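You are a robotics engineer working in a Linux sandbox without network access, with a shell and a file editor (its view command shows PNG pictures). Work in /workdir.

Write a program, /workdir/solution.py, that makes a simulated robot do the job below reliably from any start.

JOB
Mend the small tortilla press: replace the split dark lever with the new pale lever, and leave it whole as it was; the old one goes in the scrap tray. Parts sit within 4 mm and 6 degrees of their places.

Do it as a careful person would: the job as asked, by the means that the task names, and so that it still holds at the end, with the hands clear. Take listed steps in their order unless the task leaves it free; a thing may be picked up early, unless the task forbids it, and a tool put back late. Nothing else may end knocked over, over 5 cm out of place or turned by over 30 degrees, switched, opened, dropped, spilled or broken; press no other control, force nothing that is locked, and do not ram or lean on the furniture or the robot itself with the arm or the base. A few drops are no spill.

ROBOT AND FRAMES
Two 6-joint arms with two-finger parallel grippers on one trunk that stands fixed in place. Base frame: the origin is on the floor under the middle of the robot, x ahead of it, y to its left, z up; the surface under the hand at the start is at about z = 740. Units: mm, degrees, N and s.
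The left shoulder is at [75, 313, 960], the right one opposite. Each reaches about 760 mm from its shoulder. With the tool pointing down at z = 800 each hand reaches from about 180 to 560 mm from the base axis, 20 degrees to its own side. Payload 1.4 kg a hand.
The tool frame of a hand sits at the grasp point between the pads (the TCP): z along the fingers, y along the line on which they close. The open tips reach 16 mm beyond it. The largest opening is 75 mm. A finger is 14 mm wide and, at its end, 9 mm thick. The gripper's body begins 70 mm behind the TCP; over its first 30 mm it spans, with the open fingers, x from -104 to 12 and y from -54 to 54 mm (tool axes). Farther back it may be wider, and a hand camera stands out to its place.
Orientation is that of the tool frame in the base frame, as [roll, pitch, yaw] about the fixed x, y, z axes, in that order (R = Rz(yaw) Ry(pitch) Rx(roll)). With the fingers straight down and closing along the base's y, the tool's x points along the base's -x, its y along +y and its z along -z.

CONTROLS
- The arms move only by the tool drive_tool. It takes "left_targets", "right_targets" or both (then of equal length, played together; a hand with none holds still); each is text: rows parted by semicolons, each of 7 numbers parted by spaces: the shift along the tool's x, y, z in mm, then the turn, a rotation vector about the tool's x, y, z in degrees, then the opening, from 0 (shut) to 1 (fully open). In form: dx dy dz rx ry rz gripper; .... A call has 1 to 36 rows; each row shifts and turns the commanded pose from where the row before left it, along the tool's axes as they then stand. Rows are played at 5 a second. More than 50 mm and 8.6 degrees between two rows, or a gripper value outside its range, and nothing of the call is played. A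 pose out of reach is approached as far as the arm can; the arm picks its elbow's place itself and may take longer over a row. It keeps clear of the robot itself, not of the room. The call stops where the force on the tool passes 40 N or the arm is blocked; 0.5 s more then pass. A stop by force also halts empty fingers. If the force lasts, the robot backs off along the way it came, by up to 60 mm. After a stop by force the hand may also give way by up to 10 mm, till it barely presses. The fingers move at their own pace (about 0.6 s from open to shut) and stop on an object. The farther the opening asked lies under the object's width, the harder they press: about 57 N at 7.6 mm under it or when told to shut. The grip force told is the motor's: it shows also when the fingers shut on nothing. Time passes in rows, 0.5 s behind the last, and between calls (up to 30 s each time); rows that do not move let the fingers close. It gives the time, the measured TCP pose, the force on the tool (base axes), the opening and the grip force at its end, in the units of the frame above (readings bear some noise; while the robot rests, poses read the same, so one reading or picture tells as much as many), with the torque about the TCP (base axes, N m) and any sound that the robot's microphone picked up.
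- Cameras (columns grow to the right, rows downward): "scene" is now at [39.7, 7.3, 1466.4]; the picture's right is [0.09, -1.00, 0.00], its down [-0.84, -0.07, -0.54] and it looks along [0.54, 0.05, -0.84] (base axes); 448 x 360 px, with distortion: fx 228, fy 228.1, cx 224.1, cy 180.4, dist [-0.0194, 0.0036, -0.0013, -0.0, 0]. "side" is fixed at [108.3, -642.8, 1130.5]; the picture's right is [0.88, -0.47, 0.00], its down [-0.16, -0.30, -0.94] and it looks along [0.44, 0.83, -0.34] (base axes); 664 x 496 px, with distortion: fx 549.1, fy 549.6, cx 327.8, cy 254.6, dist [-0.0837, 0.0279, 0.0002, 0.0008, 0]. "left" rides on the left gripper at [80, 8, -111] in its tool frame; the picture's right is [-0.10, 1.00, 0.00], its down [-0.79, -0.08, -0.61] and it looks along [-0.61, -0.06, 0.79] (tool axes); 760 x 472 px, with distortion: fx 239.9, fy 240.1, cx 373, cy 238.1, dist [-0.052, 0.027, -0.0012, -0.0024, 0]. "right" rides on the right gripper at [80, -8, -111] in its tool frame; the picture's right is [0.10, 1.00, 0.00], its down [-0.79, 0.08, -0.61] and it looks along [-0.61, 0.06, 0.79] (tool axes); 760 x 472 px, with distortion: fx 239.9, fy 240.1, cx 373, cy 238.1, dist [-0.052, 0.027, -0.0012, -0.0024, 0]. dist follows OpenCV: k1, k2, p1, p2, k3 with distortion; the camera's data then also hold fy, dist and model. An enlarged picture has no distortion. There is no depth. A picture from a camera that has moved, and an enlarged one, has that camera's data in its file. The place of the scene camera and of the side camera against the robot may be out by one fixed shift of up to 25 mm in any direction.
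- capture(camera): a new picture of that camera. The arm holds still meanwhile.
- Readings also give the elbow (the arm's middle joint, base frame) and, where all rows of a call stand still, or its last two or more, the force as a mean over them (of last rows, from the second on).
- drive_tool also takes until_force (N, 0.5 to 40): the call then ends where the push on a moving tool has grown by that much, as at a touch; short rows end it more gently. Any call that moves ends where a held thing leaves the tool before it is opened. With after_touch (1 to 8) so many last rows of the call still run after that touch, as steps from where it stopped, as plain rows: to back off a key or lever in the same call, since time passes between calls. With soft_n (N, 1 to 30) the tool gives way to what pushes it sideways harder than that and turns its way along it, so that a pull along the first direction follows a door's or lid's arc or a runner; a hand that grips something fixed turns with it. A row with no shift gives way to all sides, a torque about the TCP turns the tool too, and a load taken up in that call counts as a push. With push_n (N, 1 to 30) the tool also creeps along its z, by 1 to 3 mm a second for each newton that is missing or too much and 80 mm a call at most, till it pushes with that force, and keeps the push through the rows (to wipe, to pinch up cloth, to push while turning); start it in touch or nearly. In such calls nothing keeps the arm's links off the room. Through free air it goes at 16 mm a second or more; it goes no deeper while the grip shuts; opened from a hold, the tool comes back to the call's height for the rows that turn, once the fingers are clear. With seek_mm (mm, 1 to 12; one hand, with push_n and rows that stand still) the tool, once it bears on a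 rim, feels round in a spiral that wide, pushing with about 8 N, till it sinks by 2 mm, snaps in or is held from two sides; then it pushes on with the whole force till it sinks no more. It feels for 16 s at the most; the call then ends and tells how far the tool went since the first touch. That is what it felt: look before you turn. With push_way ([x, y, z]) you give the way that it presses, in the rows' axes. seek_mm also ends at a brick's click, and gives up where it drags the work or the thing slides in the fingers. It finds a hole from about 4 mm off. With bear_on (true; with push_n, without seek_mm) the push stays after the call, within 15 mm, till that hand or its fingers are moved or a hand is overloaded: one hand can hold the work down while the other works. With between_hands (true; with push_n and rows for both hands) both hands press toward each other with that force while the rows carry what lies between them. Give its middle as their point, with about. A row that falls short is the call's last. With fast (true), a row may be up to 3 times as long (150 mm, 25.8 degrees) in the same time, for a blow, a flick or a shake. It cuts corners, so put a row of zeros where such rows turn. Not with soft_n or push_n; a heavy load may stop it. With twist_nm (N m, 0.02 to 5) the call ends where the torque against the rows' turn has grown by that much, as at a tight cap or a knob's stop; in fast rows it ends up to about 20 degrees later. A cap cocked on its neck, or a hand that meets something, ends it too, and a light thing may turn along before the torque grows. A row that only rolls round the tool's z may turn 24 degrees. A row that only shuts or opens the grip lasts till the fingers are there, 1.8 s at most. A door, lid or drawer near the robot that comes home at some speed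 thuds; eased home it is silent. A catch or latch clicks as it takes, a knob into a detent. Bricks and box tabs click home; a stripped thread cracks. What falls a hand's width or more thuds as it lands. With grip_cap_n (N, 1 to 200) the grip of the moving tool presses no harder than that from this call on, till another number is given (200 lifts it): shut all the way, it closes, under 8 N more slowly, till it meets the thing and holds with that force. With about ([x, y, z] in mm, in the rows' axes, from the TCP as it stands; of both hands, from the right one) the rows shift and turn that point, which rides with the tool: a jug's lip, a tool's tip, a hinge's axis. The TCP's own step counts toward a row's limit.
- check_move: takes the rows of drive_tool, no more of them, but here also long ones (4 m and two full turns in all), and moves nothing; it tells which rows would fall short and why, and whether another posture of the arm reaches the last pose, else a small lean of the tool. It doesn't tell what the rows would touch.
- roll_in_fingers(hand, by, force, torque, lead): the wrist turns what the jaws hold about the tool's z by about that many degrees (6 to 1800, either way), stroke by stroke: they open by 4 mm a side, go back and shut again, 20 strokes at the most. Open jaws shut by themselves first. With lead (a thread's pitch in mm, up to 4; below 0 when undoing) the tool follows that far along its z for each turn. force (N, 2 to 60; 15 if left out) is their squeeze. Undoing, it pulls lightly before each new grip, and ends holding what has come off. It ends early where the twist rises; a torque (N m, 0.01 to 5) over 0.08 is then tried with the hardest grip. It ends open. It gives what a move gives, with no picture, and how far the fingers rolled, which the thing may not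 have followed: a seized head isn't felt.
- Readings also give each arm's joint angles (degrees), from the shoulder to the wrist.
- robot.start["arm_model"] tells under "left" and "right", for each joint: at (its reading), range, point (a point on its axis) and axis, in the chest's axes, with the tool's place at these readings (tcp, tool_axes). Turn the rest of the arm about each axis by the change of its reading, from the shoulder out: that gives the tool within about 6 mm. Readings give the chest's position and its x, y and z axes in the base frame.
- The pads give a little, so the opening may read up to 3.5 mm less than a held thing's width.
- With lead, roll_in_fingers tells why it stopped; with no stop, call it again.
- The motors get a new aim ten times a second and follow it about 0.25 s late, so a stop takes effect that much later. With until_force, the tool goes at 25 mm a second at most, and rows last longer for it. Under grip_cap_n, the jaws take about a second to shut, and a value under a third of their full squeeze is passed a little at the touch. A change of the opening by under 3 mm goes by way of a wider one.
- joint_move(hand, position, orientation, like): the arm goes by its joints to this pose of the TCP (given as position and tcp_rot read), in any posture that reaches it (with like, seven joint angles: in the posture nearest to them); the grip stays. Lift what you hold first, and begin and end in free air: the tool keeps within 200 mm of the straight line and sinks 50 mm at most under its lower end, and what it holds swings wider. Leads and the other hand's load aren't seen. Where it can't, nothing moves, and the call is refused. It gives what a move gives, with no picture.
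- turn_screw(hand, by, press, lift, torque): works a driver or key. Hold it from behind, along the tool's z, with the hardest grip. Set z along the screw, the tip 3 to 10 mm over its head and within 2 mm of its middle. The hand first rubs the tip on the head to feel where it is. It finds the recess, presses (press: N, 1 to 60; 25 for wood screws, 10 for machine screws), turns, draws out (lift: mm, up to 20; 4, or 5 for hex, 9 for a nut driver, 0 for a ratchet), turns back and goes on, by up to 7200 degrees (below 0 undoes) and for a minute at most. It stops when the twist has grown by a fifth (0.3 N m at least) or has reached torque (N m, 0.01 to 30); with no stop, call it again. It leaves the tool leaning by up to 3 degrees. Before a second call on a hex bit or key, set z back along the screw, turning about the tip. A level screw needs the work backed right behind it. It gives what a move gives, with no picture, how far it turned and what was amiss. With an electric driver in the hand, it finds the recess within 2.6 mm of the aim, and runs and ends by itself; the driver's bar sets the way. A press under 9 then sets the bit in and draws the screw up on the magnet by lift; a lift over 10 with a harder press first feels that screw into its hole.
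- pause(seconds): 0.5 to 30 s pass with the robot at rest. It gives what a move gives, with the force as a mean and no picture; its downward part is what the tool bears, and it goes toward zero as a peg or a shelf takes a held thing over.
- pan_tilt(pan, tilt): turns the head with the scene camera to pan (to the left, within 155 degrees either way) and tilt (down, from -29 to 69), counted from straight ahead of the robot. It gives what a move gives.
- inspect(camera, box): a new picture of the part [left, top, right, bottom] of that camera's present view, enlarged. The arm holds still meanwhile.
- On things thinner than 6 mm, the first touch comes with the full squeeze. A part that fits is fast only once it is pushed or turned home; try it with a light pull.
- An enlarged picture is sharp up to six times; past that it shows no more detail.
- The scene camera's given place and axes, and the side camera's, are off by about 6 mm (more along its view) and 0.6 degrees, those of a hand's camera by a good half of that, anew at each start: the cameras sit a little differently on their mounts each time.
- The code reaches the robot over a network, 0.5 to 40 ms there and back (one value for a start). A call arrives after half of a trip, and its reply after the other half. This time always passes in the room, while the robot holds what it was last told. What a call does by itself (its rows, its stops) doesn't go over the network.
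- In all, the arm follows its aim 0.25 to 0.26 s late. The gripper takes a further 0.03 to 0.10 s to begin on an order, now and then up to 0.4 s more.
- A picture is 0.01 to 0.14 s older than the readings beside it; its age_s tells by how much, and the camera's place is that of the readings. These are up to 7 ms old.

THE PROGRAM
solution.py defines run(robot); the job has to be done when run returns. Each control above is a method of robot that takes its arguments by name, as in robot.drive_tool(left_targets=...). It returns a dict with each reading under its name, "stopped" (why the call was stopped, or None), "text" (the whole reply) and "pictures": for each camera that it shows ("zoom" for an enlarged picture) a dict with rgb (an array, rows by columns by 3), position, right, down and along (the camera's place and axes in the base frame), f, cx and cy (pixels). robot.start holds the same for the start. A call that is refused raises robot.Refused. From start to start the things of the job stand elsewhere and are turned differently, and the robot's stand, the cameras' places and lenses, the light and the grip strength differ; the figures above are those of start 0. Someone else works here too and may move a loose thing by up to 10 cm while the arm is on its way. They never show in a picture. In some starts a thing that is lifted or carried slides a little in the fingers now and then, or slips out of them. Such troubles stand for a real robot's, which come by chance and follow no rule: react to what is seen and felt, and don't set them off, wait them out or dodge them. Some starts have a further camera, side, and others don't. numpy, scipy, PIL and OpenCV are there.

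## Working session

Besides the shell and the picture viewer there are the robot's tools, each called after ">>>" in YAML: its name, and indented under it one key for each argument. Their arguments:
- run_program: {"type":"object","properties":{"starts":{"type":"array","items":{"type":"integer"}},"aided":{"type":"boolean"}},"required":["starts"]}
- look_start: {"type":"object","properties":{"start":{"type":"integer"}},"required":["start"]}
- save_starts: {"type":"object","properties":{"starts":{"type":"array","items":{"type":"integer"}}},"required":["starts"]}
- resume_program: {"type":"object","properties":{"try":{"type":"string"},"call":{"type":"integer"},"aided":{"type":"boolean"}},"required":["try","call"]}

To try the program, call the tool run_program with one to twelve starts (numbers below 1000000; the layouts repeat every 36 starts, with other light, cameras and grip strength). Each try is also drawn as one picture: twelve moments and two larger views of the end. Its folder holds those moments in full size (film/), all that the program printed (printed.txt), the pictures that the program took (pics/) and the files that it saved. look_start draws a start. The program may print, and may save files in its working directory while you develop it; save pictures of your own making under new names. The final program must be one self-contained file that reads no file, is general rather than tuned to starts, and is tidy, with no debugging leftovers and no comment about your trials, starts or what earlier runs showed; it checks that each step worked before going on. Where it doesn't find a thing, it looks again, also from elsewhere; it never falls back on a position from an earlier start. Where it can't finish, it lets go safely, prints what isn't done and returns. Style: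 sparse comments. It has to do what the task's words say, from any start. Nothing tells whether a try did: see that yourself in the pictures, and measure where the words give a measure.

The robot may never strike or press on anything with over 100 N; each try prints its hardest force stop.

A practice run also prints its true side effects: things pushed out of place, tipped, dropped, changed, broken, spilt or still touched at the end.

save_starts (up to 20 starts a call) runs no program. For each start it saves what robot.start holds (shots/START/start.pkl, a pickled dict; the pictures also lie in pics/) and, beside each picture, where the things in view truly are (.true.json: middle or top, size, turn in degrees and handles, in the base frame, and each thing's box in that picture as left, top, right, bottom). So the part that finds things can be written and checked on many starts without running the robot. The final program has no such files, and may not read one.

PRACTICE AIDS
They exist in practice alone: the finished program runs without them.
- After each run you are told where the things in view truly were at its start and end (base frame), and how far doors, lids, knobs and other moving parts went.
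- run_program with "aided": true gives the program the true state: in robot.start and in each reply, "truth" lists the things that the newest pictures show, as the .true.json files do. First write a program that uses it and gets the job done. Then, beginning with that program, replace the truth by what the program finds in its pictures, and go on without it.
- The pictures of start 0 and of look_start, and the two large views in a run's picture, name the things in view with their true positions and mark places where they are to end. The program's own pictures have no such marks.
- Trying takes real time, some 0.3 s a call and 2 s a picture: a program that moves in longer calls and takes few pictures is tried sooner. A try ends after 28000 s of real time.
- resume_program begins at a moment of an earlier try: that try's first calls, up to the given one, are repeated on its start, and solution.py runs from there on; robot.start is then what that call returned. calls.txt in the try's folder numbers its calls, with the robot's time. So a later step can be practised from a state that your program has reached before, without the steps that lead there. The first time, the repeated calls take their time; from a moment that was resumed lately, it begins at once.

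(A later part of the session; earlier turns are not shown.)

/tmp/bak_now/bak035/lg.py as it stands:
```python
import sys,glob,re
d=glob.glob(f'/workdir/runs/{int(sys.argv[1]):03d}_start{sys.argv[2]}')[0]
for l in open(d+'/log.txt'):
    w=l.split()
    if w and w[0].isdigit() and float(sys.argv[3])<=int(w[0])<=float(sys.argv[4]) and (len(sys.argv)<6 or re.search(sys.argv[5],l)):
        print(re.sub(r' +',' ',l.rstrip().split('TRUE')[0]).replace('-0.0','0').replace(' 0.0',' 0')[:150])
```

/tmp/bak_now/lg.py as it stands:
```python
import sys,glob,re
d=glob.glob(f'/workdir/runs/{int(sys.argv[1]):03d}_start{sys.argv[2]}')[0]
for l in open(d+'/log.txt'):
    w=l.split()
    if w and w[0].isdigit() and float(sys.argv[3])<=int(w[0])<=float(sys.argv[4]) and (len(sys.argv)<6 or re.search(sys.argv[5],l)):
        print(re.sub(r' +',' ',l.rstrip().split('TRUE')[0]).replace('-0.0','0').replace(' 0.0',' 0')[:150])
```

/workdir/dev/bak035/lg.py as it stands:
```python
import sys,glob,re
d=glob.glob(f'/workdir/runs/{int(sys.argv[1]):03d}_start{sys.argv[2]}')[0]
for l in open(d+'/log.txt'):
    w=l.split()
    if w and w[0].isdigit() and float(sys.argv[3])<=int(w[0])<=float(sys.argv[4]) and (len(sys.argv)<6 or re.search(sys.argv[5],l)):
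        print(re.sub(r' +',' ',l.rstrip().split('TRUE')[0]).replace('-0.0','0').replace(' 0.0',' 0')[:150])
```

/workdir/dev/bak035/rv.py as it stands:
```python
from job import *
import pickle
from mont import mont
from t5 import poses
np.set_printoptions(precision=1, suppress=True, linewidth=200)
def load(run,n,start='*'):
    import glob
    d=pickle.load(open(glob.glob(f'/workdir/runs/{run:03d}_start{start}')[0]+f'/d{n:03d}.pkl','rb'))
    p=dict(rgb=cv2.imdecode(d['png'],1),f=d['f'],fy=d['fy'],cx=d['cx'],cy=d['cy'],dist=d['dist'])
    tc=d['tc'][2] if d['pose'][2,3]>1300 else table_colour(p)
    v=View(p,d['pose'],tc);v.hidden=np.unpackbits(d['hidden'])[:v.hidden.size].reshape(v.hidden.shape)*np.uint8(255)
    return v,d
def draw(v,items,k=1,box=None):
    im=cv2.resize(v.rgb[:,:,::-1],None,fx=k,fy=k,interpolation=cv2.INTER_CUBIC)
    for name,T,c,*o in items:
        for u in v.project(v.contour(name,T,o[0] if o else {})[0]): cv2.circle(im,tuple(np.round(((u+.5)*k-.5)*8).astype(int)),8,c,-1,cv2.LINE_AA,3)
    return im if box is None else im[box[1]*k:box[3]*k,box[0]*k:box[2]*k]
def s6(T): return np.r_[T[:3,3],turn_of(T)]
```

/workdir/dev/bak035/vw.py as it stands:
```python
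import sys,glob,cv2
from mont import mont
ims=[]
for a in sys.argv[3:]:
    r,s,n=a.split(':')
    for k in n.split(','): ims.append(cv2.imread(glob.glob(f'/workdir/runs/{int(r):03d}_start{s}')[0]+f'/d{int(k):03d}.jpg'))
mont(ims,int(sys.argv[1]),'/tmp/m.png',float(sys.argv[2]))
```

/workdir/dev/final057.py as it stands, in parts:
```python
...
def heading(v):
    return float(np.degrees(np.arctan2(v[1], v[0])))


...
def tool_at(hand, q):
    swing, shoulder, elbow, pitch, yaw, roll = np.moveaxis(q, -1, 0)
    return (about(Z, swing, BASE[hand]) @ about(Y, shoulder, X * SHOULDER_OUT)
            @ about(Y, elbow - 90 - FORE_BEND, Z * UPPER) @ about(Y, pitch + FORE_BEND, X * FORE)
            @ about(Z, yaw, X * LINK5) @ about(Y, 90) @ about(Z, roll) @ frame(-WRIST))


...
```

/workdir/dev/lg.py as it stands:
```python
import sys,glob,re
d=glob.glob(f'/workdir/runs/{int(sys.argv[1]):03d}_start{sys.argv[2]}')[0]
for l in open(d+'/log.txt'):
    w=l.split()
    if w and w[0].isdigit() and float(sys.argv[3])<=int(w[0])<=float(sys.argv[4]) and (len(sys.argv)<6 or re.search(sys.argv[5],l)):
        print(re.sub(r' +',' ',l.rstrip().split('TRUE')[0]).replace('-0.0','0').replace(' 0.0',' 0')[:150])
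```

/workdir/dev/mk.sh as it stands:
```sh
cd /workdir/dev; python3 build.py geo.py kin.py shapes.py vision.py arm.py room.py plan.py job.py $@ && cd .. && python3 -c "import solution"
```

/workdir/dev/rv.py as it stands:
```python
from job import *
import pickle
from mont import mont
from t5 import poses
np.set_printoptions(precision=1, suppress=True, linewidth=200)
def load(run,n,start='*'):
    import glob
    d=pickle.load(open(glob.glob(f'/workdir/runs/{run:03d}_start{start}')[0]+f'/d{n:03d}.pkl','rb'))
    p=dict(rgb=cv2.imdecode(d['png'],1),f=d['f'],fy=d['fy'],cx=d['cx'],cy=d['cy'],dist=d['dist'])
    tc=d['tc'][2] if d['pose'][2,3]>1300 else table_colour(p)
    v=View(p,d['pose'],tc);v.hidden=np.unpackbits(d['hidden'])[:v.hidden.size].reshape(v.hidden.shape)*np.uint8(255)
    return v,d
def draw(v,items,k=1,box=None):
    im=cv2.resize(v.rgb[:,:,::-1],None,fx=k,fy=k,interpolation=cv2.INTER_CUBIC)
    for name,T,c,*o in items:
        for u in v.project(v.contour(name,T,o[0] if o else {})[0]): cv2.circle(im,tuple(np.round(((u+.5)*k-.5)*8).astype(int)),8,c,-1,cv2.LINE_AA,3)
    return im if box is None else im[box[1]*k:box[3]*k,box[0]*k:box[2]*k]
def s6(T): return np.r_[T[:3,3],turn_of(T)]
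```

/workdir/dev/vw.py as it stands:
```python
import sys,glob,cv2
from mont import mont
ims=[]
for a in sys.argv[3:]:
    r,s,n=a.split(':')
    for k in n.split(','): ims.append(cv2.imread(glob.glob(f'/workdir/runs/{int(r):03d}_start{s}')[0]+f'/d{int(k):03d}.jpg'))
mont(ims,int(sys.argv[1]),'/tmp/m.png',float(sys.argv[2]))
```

```bash
cd /workdir/dev; python3 lg.py 62 28 300 620 'tray q|plan|!!|bias|calib' | cut -c1-150; echo; python3 lg.py 62 299 440 720 'plan|!!|bias|calib|hold|bring|settle|seat' | cut -c1-150
```

```text
 302 131 plan right x 160.0 tw 180 p 30 from [317.1 137. 745.1] -75 to [ 647.4 -290.2 758. ] -179 scrap
 341 151 #35 tray q0.42 c0.58 d 5.3 -18.4 8.5 0 0 2.2
 341 151 !! scrap Trouble("the scrap tray isn't where it was")
 388 170 plan right x 120.0 tw 180 p 17 from [383.2 -17.2 754. ] -112 to [ 647.4 -290.2 758. ] -179 scrap
 423 186 #45 tray q0.70 c0.13 d 22.7 -11.7 15.9 0 0 0.6
 427 188 #46 tray q0.60 c0.08 d 6.7 -9.2 8.3 0.2 0.3 0.3
 427 188 !! scrap Trouble("the scrap tray isn't where it was")
 473 206 plan right x 120.0 tw 180 p 24 from [363.2 -13.3 754. ] -101 to [ 647.9 -290.5 758. ] -179 scrap
 508 222 #56 tray q0.55 c0.59 d -23.8 -17.1 14.6 0 0 2.2
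 508 222 !! scrap Trouble("the scrap tray isn't where it was")
 536 238 calibrate right
 556 242 bias [ 1.6 -2.2 -4.5] [ 0.5 8.6 -1.9]
 586 246 plan right x 120.0 tw 180 p 24 from [310.7 85. 754. ] -76 to [ 647.8 -290.5 758. ] -179 scrap

 458 201 settle 2.9 [-0.4 2.7 -0.5] F [0.5, 0.3, 0.5]
 463 205 settle 2.7 [1.7 1.1 1.8] F [0.6, 0.9, 0.3]
 467 208 hold [61.1 -0.1 5.3] pitch 15.8 w 27.3 on press 65.4 -190.9 -46.1 0.2 0.1 14.7
 467 208 seat left
 474 211 hold [61.2 -0.2 5.1] pitch 15.9 w 27.3 on press 14.8 -5.6 50.4 0 1.4 16.5
 481 214 settle 1.0 [ 0.5 -0.3 0.7] F [-5.6, 3.9, -1.0]
 481 215 hold [61.7 -0.6 2.4] pitch 13.8 w 27.3 on press 43.9 -0.3 2.4 0.1 -2.3 16.6
 481 215 bring
 489 221 settle 5.9 [-5.4 -1.1 -0.8] F [-0.7, 0, 0.9]
 498 224 hold [61.7 -0.7 2.7] pitch 13.6 w 27.3 on press 27.9 2.4 3.2 -0.3 -2.4 5.9
 505 228 settle 1.5 [-0.4 -0.7 -1.2] F [0.5, -0.6, 1.6]
 505 229 hold [61.6 -0.8 2.6] pitch 13.7 w 27.3 on press 44.8 -0.5 4.2 -0.1 -0.2 16.3
 505 229 bring
 514 235 settle 7.8 [-7.2 -1.5 -0.1] F [3.2, -2.5, 2.4]
 523 238 hold [61.7 -0.7 2.7] pitch 13.6 w 27.3 on press 23.0 2.2 3.4 0 -2.3 5.7
 533 244 settle 2.6 [ 1.6 0.9 -1.8] F [3.4, -2.6, 2.2]
 533 245 hold [61.6 -0.8 2.6] pitch 13.7 w 27.3 on press 42.3 0.8 4.5 0.1 0 16.0
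 544 254 settle 4.2 [-3.6 0.8 -1.1] F [1.2, -2.4, 1.9]
 544 255 hold [61.6 -0.8 2.5] pitch 13.7 w 27.3 on press 47.3 2.1 3.5 -0.2 -1.4 16.0
 555 264 settle 4.5 [-3.6 1.5 -1.5] F [4.7, -3.1, 1.9]
 555 265 hold [61.6 -0.8 2.5] pitch 13.8 w 27.2 on press 47.0 2.6 3.9 -0.3 -1.3 16.1
 564 272 settle 4.7 [-3.8 1.4 -1.8] F [2.1, -2.4, 1.4]
 564 273 hold [61.6 -0.8 2.5] pitch 13.8 w 27.2 on press 47.3 2.6 4.3 -0.2 -1.3 16.0
 564 273 bring
 573 279 settle 9.4 [-8.9 0.3 0.5] F [0.8, -1.1, 1.1]
 581 282 hold [61.7 -0.8 2.5] pitch 13.7 w 27.2 on press 33.2 13.3 2.7 1.6 -2.8 5.2
 586 283 !! seat Trouble("the lever doesn't go between the cheeks")
 596 288 hold [61.6 -0.8 2.7] pitch 13.6 w 27.2 on press 56.4 -189.4 -52.0 0.6 1.7 15.0
 603 293 settle 9.3 [-8. -1.5 -3.9] F [0.1, -1.6, 1.0]
 637 305 plan left x 62.0 tw 0 p 24 from [247. -67.2 754. ] -41 to [355.6 104. 838. ] -55 seat
 643 308 plan left x 62.0 tw 0 p 24 from [280.5 -92.7 757.7] -40 to [355.6 104. 838. ] -55 seat
 657 316 settle 5.5 [4.7 2.6 0.5] F [2.0, -4.5, 0.1]
 660 319 settle 2.9 [2.4 0.9 1.3] F [1.6, -4.1, -0.4]
 667 323 settle 0.5 [0.1 0.1 0.2] F [0.6, -0.3, -0.5]
 667 324 hold [59.1 0.1 6.6] pitch 23.7 w 27.1 on press 118.5 -174.9 -39.7 0.2 -0.4 14.8
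 667 324 seat left
 673 327 hold [59.2 -0.1 6.6] pitch 23.6 w 27.1 on press 10.0 -9.1 47.6 -0.1 2.0 16.6
 680 330 settle 1.6 [ 1.5 -0.2 0.2] F [2.9, -3.5, 1.6]
 680 331 hold [59.2 -0.1 6.2] pitch 23.5 w 27.1 on press 43.1 0 2.9 0 0.3 15.9
 680 331 bring
 687 336 settle 1.7 [1.2 0.2 0.6] F [3.4, -3.0, 0.5]
 696 339 hold [59.4 0. 6.4] pitch 24.0 w 27.1 on press 20.3 2.0 1.8 -0.4 0.1 5.2
 710 349 settle 1.3 [-1.2 0.2 -0.1] F [2.9, -2.6, -0.8]
 710 350 hold [59.2 0.1 6.6] pitch 23.9 w 27.1 on press 1.2 0.2 1.0 0.3 -0.2 -0.1
 716 354 settle 0.9 [ 0.4 -0.1 -0. ] F [2.7, -2.8, 0.6]
 716 355 hold [59.2 0.2 6.7] pitch 23.9 w 27.1 on press -0.4 -0.1 1.1 0.5 0.4 0
 716 355 bring
```

```bash
cd /workdir/dev; sh mk.sh dbg.py
```

```text
(no output)
```

>>> run_program:
  starts: [309,310,311,312,313,314,315,317,318,319,321,335]
  aided: true

```text
start 309: the program ran to its end; ended at 381 s after 196 calls; force stops 0; side effects: none; picture: runs/063_start309/film.png
truly, at the start (base frame, mm): small tortilla press middle [501.0, 98.0, 798.0], turned -42.0 degrees; new pale lever middle [513.0, -103.0, 754.0], turned 0.0 degrees; red-knobbed pivot pin middle [406.0, 173.0, 838.0], turned -42.0 degrees; split dark lever middle [512.0, 88.0, 838.0], turned -42.0 degrees; mend tray top [462.0, -250.0, 744.0], turned -90.0 degrees; small tortilla press lid middle [493.0, 102.0, 797.0], turned to -0.0 degrees (shut 0.0, open 105.0); scrap tray middle [462.0, -250.0, 757.0], turned -90.0 degrees
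truly, at the end (base frame, mm): small tortilla press middle [501.0, 98.0, 798.0], turned -42.0 degrees; new pale lever middle [513.0, 88.0, 838.0], turned -43.0 degrees; red-knobbed pivot pin middle [406.0, 173.0, 838.0], turned -42.0 degrees; split dark lever middle [461.0, -252.0, 758.0], turned 1.0 degrees; mend tray top [462.0, -250.0, 744.0], turned -90.0 degrees; scrap tray middle [462.0, -250.0, 757.0], turned -90.0 degrees
truly, parts that move: small tortilla press lid turns from 0 (shut) to 105 (open) degrees: -0 at the start, -0 to -0 on the way, -0 at the end
Done: the pale lever is pinned in the press and the dark one lies in the scrap tray.

start 310: the program ran to its end; ended at 548 s after 281 calls; force stops 0; side effects: none; picture: runs/063_start310/film.png
truly, at the start (base frame, mm): small tortilla press middle [519.0, 76.0, 798.0], turned -124.0 degrees; new pale lever middle [540.0, -161.0, 754.0], turned 2.0 degrees; red-knobbed pivot pin middle [579.0, 180.0, 838.0], turned -124.0 degrees; split dark lever middle [510.0, 63.0, 838.0], turned -124.0 degrees; mend tray top [512.0, -250.0, 744.0], turned -90.0 degrees; scrap tray middle [512.0, -250.0, 757.0], turned -90.0 degrees; small tortilla press lid middle [522.0, 83.0, 797.0], turned to -0.0 degrees (shut 0.0, open 105.0)
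truly, at the end (base frame, mm): small tortilla press middle [494.0, 90.0, 798.0], turned -125.0 degrees; new pale lever middle [485.0, 78.0, 838.0], turned -126.0 degrees; red-knobbed pivot pin middle [556.0, 193.0, 838.0], turned -125.0 degrees; split dark lever middle [516.0, -248.0, 758.0], turned -180.0 degrees; mend tray top [513.0, -248.0, 744.0], turned -90.0 degrees; scrap tray middle [513.0, -248.0, 757.0], turned -90.0 degrees
truly, parts that move: small tortilla press lid turns from 0 (shut) to 105 (open) degrees: -0 at the start, -0 to 1.2 on the way, -0 at the end
t225 shove Setback: the pale lever had to be shoved free.
Done: the pale lever is pinned in the press and the dark one lies in the scrap tray.

start 311: the program ran to its end; ended at 406 s after 230 calls; force stops 0; side effects: none; picture: runs/063_start311/film.png
truly, at the start (base frame, mm): small tortilla press middle [525.0, 213.0, 798.0], turned -84.0 degrees; new pale lever middle [434.0, -43.0, 754.0], turned 0.0 degrees; red-knobbed pivot pin middle [504.0, 331.0, 838.0], turned -84.0 degrees; split dark lever middle [526.0, 197.0, 838.0], turned -84.0 degrees; mend tray top [462.0, -150.0, 744.0], turned -90.0 degrees; small tortilla press lid middle [522.0, 220.0, 797.0], turned to -0.0 degrees (shut 0.0, open 105.0); scrap tray middle [462.0, -150.0, 757.0], turned -90.0 degrees
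truly, at the end (base frame, mm): small tortilla press middle [525.0, 213.0, 798.0], turned -84.0 degrees; new pale lever middle [526.0, 197.0, 838.0], turned -85.0 degrees; red-knobbed pivot pin middle [504.0, 331.0, 838.0], turned -84.0 degrees; split dark lever middle [464.0, -151.0, 758.0], turned 0.0 degrees; mend tray top [462.0, -150.0, 744.0], turned -90.0 degrees; small tortilla press lid middle [522.0, 220.0, 797.0], turned to -0.0 degrees (shut 0.0, open 105.0)
truly, parts that move: small tortilla press lid turns from 0 (shut) to 105 (open) degrees: -0 at the start, -0 to -0 on the way, -0 at the end
t153 grasp Setback: the pale lever isn't where it was.
Done: the pale lever is pinned in the press and the dark one lies in the scrap tray.

start 312: the program ran to its end; ended at 610 s after 356 calls; force stops 0; side effects: none; picture: runs/063_start312/film.png
truly, at the start (base frame, mm): small tortilla press middle [558.0, 182.0, 798.0], turned -101.0 degrees; new pale lever middle [506.0, -64.0, 754.0], turned 170.0 degrees; red-knobbed pivot pin middle [573.0, 301.0, 838.0], turned -101.0 degrees; split dark lever middle [555.0, 167.0, 838.0], turned -101.0 degrees; mend tray top [512.0, -200.0, 744.0], turned -90.0 degrees; small tortilla press lid middle [558.0, 190.0, 797.0], turned to -0.0 degrees (shut 0.0, open 105.0); scrap tray middle [512.0, -200.0, 757.0], turned -90.0 degrees
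truly, at the end (base frame, mm): small tortilla press middle [535.0, 187.0, 798.0], turned -101.0 degrees; new pale lever middle [528.0, 172.0, 838.0], turned -103.0 degrees; red-knobbed pivot pin middle [550.0, 306.0, 838.0], turned -101.0 degrees; split dark lever middle [519.0, -198.0, 758.0], turned 180.0 degrees; mend tray top [512.0, -200.0, 744.0], turned -90.0 degrees; scrap tray middle [512.0, -200.0, 757.0], turned -90.0 degrees
truly, parts that move: small tortilla press lid turns from 0 (shut) to 105 (open) degrees: -0 at the start, -0 to 1.6 on the way, -0 at the end
Done: the pale lever is pinned in the press and the dark one lies in the scrap tray.

start 313: the program ran to its end; ended at 452 s after 256 calls; force stops 0; side effects: none; picture: runs/063_start313/film.png
truly, at the start (base frame, mm): small tortilla press middle [519.0, 202.0, 798.0], turned -60.0 degrees; new pale lever middle [469.0, -42.0, 754.0], turned -7.0 degrees; red-knobbed pivot pin middle [451.0, 301.0, 838.0], turned -60.0 degrees; split dark lever middle [527.0, 188.0, 838.0], turned -60.0 degrees; mend tray top [512.0, -150.0, 744.0], turned -90.0 degrees; scrap tray middle [512.0, -150.0, 757.0], turned -90.0 degrees; small tortilla press lid middle [513.0, 208.0, 797.0], turned to -0.0 degrees (shut 0.0, open 105.0)
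truly, at the end (base frame, mm): small tortilla press middle [519.0, 202.0, 798.0], turned -60.0 degrees; new pale lever middle [528.0, 189.0, 838.0], turned -60.0 degrees; red-knobbed pivot pin middle [451.0, 301.0, 838.0], turned -60.0 degrees; split dark lever middle [519.0, -135.0, 758.0], turned 1.0 degrees; mend tray top [512.0, -146.0, 744.0], turned -91.0 degrees; small tortilla press lid middle [513.0, 208.0, 797.0], turned to -0.0 degrees (shut 0.0, open 105.0)
truly, parts that move: small tortilla press lid turns from 0 (shut) to 105 (open) degrees: -0 at the start, -0 to -0 on the way, -0 at the end
Done: the pale lever is pinned in the press and the dark one lies in the scrap tray.

start 314: the program ran to its end; ended at 504 s after 262 calls; force stops 0; side effects: none; picture: runs/063_start314/film.png
truly, at the start (base frame, mm): small tortilla press middle [392.0, 113.0, 798.0], turned -138.0 degrees; new pale lever middle [399.0, -107.0, 754.0], turned -1.0 degrees; red-knobbed pivot pin middle [476.0, 199.0, 838.0], turned -138.0 degrees; split dark lever middle [381.0, 102.0, 838.0], turned -138.0 degrees; mend tray top [412.0, -200.0, 744.0], turned -90.0 degrees; small tortilla press lid middle [397.0, 119.0, 797.0], turned to -0.0 degrees (shut 0.0, open 105.0); scrap tray middle [412.0, -200.0, 757.0], turned -90.0 degrees
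truly, at the end (base frame, mm): small tortilla press middle [392.0, 112.0, 798.0], turned -138.0 degrees; new pale lever middle [381.0, 102.0, 838.0], turned -138.0 degrees; red-knobbed pivot pin middle [476.0, 199.0, 838.0], turned -138.0 degrees; split dark lever middle [412.0, -199.0, 758.0], turned -180.0 degrees; mend tray top [412.0, -199.0, 744.0], turned -90.0 degrees; scrap tray middle [412.0, -199.0, 757.0], turned -90.0 degrees; small tortilla press lid middle [397.0, 119.0, 797.0], turned to -0.0 degrees (shut 0.0, open 105.0)
truly, parts that move: small tortilla press lid turns from 0 (shut) to 105 (open) degrees: -0 at the start, -0 to -0 on the way, -0 at the end
t246 seat Setback: the left arm fell short: stopped in row 8 (left hand): the held thing left the tool; the commanded pose is now the measured one.
Done: the pale lever is pinned in the press and the dark one lies in the scrap tray.

start 315: the program ran to its end; ended at 430 s after 227 calls; force stops 0; side effects: none; picture: runs/063_start315/film.png
truly, at the start (base frame, mm): small tortilla press middle [519.0, 181.0, 798.0], turned -83.0 degrees; new pale lever middle [434.0, -73.0, 754.0], turned -1.0 degrees; red-knobbed pivot pin middle [497.0, 299.0, 838.0], turned -83.0 degrees; split dark lever middle [521.0, 166.0, 838.0], turned -83.0 degrees; mend tray top [462.0, -200.0, 744.0], turned -90.0 degrees; small tortilla press lid middle [516.0, 189.0, 797.0], turned to -0.0 degrees (shut 0.0, open 105.0); scrap tray middle [462.0, -200.0, 757.0], turned -90.0 degrees
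truly, at the end (base frame, mm): small tortilla press middle [519.0, 181.0, 798.0], turned -83.0 degrees; new pale lever middle [521.0, 165.0, 838.0], turned -84.0 degrees; red-knobbed pivot pin middle [498.0, 299.0, 838.0], turned -84.0 degrees; split dark lever middle [465.0, -200.0, 758.0], turned -180.0 degrees; mend tray top [462.0, -200.0, 744.0], turned -90.0 degrees; scrap tray middle [462.0, -200.0, 757.0], turned -90.0 degrees; small tortilla press lid middle [516.0, 189.0, 797.0], turned to -0.0 degrees (shut 0.0, open 105.0)
truly, parts that move: small tortilla press lid turns from 0 (shut) to 105 (open) degrees: -0 at the start, -0 to -0 on the way, -0 at the end
Done: the pale lever is pinned in the press and the dark one lies in the scrap tray.

start 317: the program ran to its end; ended at 376 s after 205 calls; force stops 0; side effects: none; picture: runs/063_start317/film.png
truly, at the start (base frame, mm): small tortilla press middle [477.0, 212.0, 798.0], turned -57.0 degrees; new pale lever middle [435.0, -8.0, 754.0], turned 9.0 degrees; red-knobbed pivot pin middle [405.0, 308.0, 838.0], turned -57.0 degrees; split dark lever middle [486.0, 199.0, 838.0], turned -57.0 degrees; mend tray top [462.0, -150.0, 744.0], turned -90.0 degrees; small tortilla press lid middle [471.0, 217.0, 797.0], turned to -0.0 degrees (shut 0.0, open 105.0); scrap tray middle [462.0, -150.0, 757.0], turned -90.0 degrees
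truly, at the end (base frame, mm): small tortilla press middle [477.0, 212.0, 798.0], turned -57.0 degrees; new pale lever middle [486.0, 199.0, 838.0], turned -57.0 degrees; red-knobbed pivot pin middle [405.0, 308.0, 838.0], turned -57.0 degrees; split dark lever middle [472.0, -153.0, 758.0], turned 0.0 degrees; mend tray top [462.0, -150.0, 744.0], turned -90.0 degrees; small tortilla press lid middle [471.0, 217.0, 797.0], turned to -0.0 degrees (shut 0.0, open 105.0); scrap tray middle [462.0, -150.0, 757.0], turned -90.0 degrees
truly, parts that move: small tortilla press lid turns from 0 (shut) to 105 (open) degrees: -0 at the start, -0 to -0 on the way, -0 at the end
Done: the pale lever is pinned in the press and the dark one lies in the scrap tray.

start 318: the program ran to its end; ended at 343 s after 185 calls; force stops 0; side effects: none; picture: runs/063_start318/film.png
truly, at the start (base frame, mm): small tortilla press middle [495.0, 195.0, 798.0], turned -58.0 degrees; new pale lever middle [423.0, -37.0, 754.0], turned -8.0 degrees; red-knobbed pivot pin middle [424.0, 292.0, 838.0], turned -58.0 degrees; split dark lever middle [504.0, 182.0, 838.0], turned -58.0 degrees; mend tray top [462.0, -150.0, 744.0], turned -90.0 degrees; small tortilla press lid middle [489.0, 200.0, 797.0], turned to -0.0 degrees (shut 0.0, open 105.0); scrap tray middle [462.0, -150.0, 757.0], turned -90.0 degrees
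truly, at the end (base frame, mm): small tortilla press middle [495.0, 195.0, 798.0], turned -58.0 degrees; new pale lever middle [504.0, 182.0, 838.0], turned -58.0 degrees; red-knobbed pivot pin middle [424.0, 292.0, 838.0], turned -58.0 degrees; split dark lever middle [471.0, -160.0, 758.0], turned 0.0 degrees; mend tray top [462.0, -152.0, 744.0], turned -90.0 degrees; small tortilla press lid middle [489.0, 200.0, 797.0], turned to -0.0 degrees (shut 0.0, open 105.0)
truly, parts that move: small tortilla press lid turns from 0 (shut) to 105 (open) degrees: -0 at the start, -0 to -0 on the way, -0 at the end
Done: the pale lever is pinned in the press and the dark one lies in the scrap tray.

start 319: the program ran to its end; ended at 449 s after 240 calls; force stops 0; side effects: none; picture: runs/063_start319/film.png
truly, at the start (base frame, mm): small tortilla press middle [507.0, 127.0, 798.0], turned -74.0 degrees; new pale lever middle [440.0, -79.0, 754.0], turned 5.0 degrees; red-knobbed pivot pin middle [466.0, 240.0, 838.0], turned -74.0 degrees; split dark lever middle [512.0, 112.0, 838.0], turned -74.0 degrees; mend tray top [462.0, -250.0, 744.0], turned -90.0 degrees; scrap tray middle [462.0, -250.0, 757.0], turned -90.0 degrees; small tortilla press lid middle [503.0, 134.0, 797.0], turned to -0.0 degrees (shut 0.0, open 105.0)
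truly, at the end (base frame, mm): small tortilla press middle [507.0, 127.0, 798.0], turned -74.0 degrees; new pale lever middle [512.0, 112.0, 838.0], turned -74.0 degrees; red-knobbed pivot pin middle [466.0, 240.0, 838.0], turned -74.0 degrees; split dark lever middle [464.0, -251.0, 758.0], turned -179.0 degrees; mend tray top [462.0, -250.0, 744.0], turned -90.0 degrees; scrap tray middle [462.0, -250.0, 757.0], turned -90.0 degrees
truly, parts that move: small tortilla press lid turns from 0 (shut) to 105 (open) degrees: -0 at the start, -0 to -0 on the way, -0 at the end
t231 seat Setback: the left arm fell short: stopped in row 9 (left hand): the held thing left the tool; the commanded pose is now the measured one.
Done: the pale lever is pinned in the press and the dark one lies in the scrap tray.

start 321: the program ran to its end; ended at 805 s after 349 calls; force stops 0; side effects: mend lever old on the floor; mend lever old was dropped, not set down; picture: runs/063_start321/film.png
truly, at the start (base frame, mm): small tortilla press middle [405.0, 92.0, 798.0], turned -62.0 degrees; new pale lever middle [464.0, -123.0, 754.0], turned -2.0 degrees; red-knobbed pivot pin middle [341.0, 194.0, 838.0], turned -62.0 degrees; split dark lever middle [412.0, 78.0, 838.0], turned -62.0 degrees; mend tray top [412.0, -250.0, 744.0], turned -90.0 degrees; small tortilla press lid middle [400.0, 98.0, 797.0], turned to -0.0 degrees (shut 0.0, open 105.0); scrap tray middle [412.0, -250.0, 757.0], turned -90.0 degrees
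truly, at the end (base frame, mm): small tortilla press middle [405.0, 92.0, 798.0], turned -62.0 degrees; new pale lever middle [412.0, 78.0, 838.0], turned -63.0 degrees; red-knobbed pivot pin middle [342.0, 194.0, 838.0], turned -62.0 degrees; split dark lever middle [171.0, -207.0, 50.0], turned -92.0 degrees; mend tray top [412.0, -250.0, 744.0], turned -90.0 degrees; scrap tray middle [412.0, -250.0, 757.0], turned -90.0 degrees; small tortilla press lid middle [400.0, 98.0, 797.0], turned to -0.0 degrees (shut 0.0, open 105.0)
truly, parts that move: small tortilla press lid turns from 0 (shut) to 105 (open) degrees: -0 at the start, -0 to -0 on the way, -0 at the end
t182 scrap Setback: the right arm fell short: stopped in row 8 (right hand): the held thing left the tool; the commanded pose is now the measured one.
t194 hunt t219 hunt Setback: the dark lever isn't to be seen.
t225 hunt t251 hunt Setback: the dark lever isn't to be seen.
t255 hunt t303 grasp Setback: the dark lever isn't where it was.
t315 hunt t338 hunt Setback: the dark lever isn't to be seen.
t344 hunt t365 hunt Setback: the dark lever isn't to be seen.
t371 hunt t397 hunt Setback: the dark lever isn't to be seen.
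t403 hunt t426 hunt Setback: the dark lever isn't to be seen.
t432 hunt t455 hunt Setback: the dark lever isn't to be seen.
t460 hunt t484 hunt Setback: the dark lever isn't to be seen.
t489 hunt t513 hunt Setback: the dark lever isn't to be seen.
t518 hunt t541 hunt Setback: the dark lever isn't to be seen.
The dark lever is given up; mending the press all the same.
Not done: the dark lever isn't seen in the scrap tray.

start 335: the program ran to its end; ended at 422 s after 222 calls; force stops 0; side effects: none; picture: runs/063_start335/film.png
truly, at the start (base frame, mm): small tortilla press middle [442.0, 5.0, 798.0], turned -56.0 degrees; new pale lever middle [517.0, -234.0, 754.0], turned 2.0 degrees; red-knobbed pivot pin middle [368.0, 99.0, 838.0], turned -56.0 degrees; split dark lever middle [451.0, -8.0, 838.0], turned -56.0 degrees; mend tray top [462.0, -350.0, 744.0], turned -90.0 degrees; small tortilla press lid middle [436.0, 10.0, 797.0], turned to -0.0 degrees (shut 0.0, open 105.0); scrap tray middle [462.0, -350.0, 757.0], turned -90.0 degrees
truly, at the end (base frame, mm): small tortilla press middle [442.0, 5.0, 798.0], turned -56.0 degrees; new pale lever middle [450.0, -8.0, 838.0], turned -56.0 degrees; red-knobbed pivot pin middle [368.0, 100.0, 838.0], turned -56.0 degrees; split dark lever middle [464.0, -350.0, 758.0], turned -180.0 degrees; mend tray top [462.0, -350.0, 744.0], turned -90.0 degrees; scrap tray middle [462.0, -350.0, 757.0], turned -90.0 degrees
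truly, parts that move: small tortilla press lid turns from 0 (shut) to 105 (open) degrees: -0 at the start, -0 to -0 on the way, -0 at the end
Done: the pale lever is pinned in the press and the dark one lies in the scrap tray.
```

```bash
cd /workdir/dev; python3 lg.py 63 321 110 186 'plan|!!|hold|STOP|SOUND' | cut -c1-250; cat > t64.py <<'E'
from rv import *
import sys,glob
run,st=int(sys.argv[1]),int(sys.argv[2])
M=pickle.load(open(glob.glob(f'/workdir/runs/{run:03d}_start{st}')[0]+'/moves.pkl','rb'))
for m in M:
    if float(sys.argv[3])<=m['t']<=float(sys.argv[4]) and m['load'] and len(m['aims'])>5:
        print(round(m['t']),m['hand'],len(m['aims']),'end',tool_at(m['hand'],m['q1'])[:3,3].round())
        for q in m['aims'][:16]: T=tool_at(m['hand'],q);print('   ',T[:3,3].round(),round(heading(T[:,0])),'roll',round(np.degrees(np.arcsin(T[2,1]))),'pitch',round(np.degrees(np.arcsin(T[2,0]))))
E
python3 t64.py 63 321 179 184; python3 vw.py 3 0.55 63:321:12,13,14,15,16,17,18,19
```

```text
 128 60 hold [119.9 0.1 7.8] pitch 17.2 w 27.5 on press -5.2 -1.2 38.4 -0.5 1.2 -0.5
 134 62 hold [119.9 -0.1 8.6] pitch 18.3 w 27.5 on press 30.1 -152.4 -44.4 -0.1 1.3 -17.3
 146 70 plan right x 120.0 tw 180 p 24 from [234. 99.2 754. ] -80 to [ 549.9 -255.4 758. ] 180 scrap
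 177 84 hold [119.7 -0. 8.2] pitch 23.8 w 27.6 on press 25.4 -154.4 -47.3 -0.3 0.1 -16.5
 181 85 STOPPED stopped in row 8 (right hand): the held thing left the tool; the commanded pose is now the measured one time: 181.2 / left_position: [
 181 85 SOUND heard thud
 183 87 !! scrap Trouble('the right arm fell short: stopped in row 8 (right hand): the held thing left the tool; the commanded pose is now the measure
183 right 26 end [299. -95. 868.]
    [272. -25. 828.] -82 roll 2 pitch -21
    [271. -26. 844.] -82 roll 2 pitch -21
    [271. -52. 842.] -87 roll 4 pitch -19
    [280. -68. 851.] -92 roll 4 pitch -18
    [288. -84. 859.] -96 roll 3 pitch -18
    [ 295. -100.  867.] -101 roll 3 pitch -18
    [ 300. -116.  875.] -106 roll 3 pitch -18
    [ 305. -132.  883.] -110 roll 3 pitch -18
    [ 308. -149.  890.] -115 roll 3 pitch -17
    [ 310. -165.  897.] -120 roll 3 pitch -17
    [ 310. -181.  903.] -124 roll 2 pitch -17
    [ 310. -197.  910.] -129 roll 2 pitch -17
    [ 309. -213.  916.] -134 roll 2 pitch -17
    [ 306. -228.  921.] -138 roll 2 pitch -17
    [ 303. -243.  927.] -143 roll 2 pitch -17
    [ 308. -255.  933.] -147 roll 1 pitch -19
```

View /tmp/m.png

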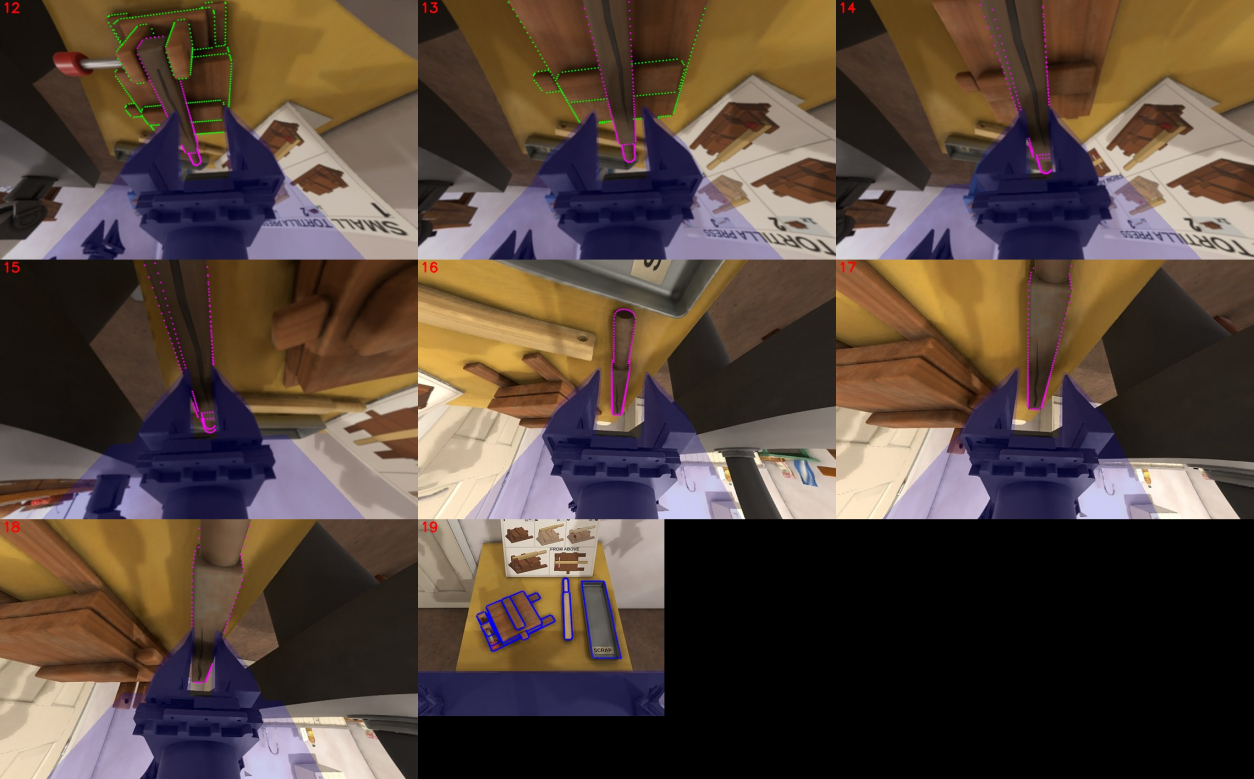

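```bash
cd /workdir/dev; ls; cat mk.sh; wc -l geo.py kin.py shapes.py vision.py arm.py room.py plan.py job.py
```

```text
arm.py
arm0.py
ba.py
bak027
bak035
bak038
bak044
bak047
bak057
build.py
dbg.py
e1.py
e10.py
e11.py
e12.py
e13.py
e14.py
e15.py
e16.py
e17.py
e18.py
e2.py
e3.py
e4.py
e5.py
e6.py
e7.py
e8.py
e9.py
ed.py
final044.py
final057.py
fing.py
fing2.py
geo.py
job.py
kin.py
kin0.py
kin1.py
lg.py
mk.sh
model0.py
mont.py
plan.py
pv.py
room.py
rv.py
shapes.py
sides.py
sm.py
t1.py
t10.py
t11.py
t12.py
t13.py
t14.py
t15.py
t16.py
t17.py
t18.py
t19.py
t2.py
t20.py
t21.py
t22.py
t23.py
t24.py
t25.py
t26.py
t27.py
t28.py
t29.py
t3.py
t30.py
t31.py
t32.py
t33.py
t34.py
t35.py
t36.py
t37.py
t38.py
t39.py
t4.py
t40.py
t41.py
t42.py
t43.py
t44.py
t45.py
t46.py
t47.py
t48.py
t49.py
t5.py
t50.py
t51.py
t52.py
t53.py
t54.py
t55.py
t56.py
t57.py
t58.py
t59.py
t6.py
t60.py
t61.py
t62.py
t63.py
t64.py
t7.py
t8.py
t9.py
truth.py
vis0.py
vision.py
vw.py
cd /workdir/dev; python3 build.py geo.py kin.py shapes.py vision.py arm.py room.py plan.py job.py $@ && cd .. && python3 -c "import solution"
   58 geo.py
   43 kin.py
  125 shapes.py
  288 vision.py
  207 arm.py
  172 room.py
  252 plan.py
  590 job.py
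 1735 total
```

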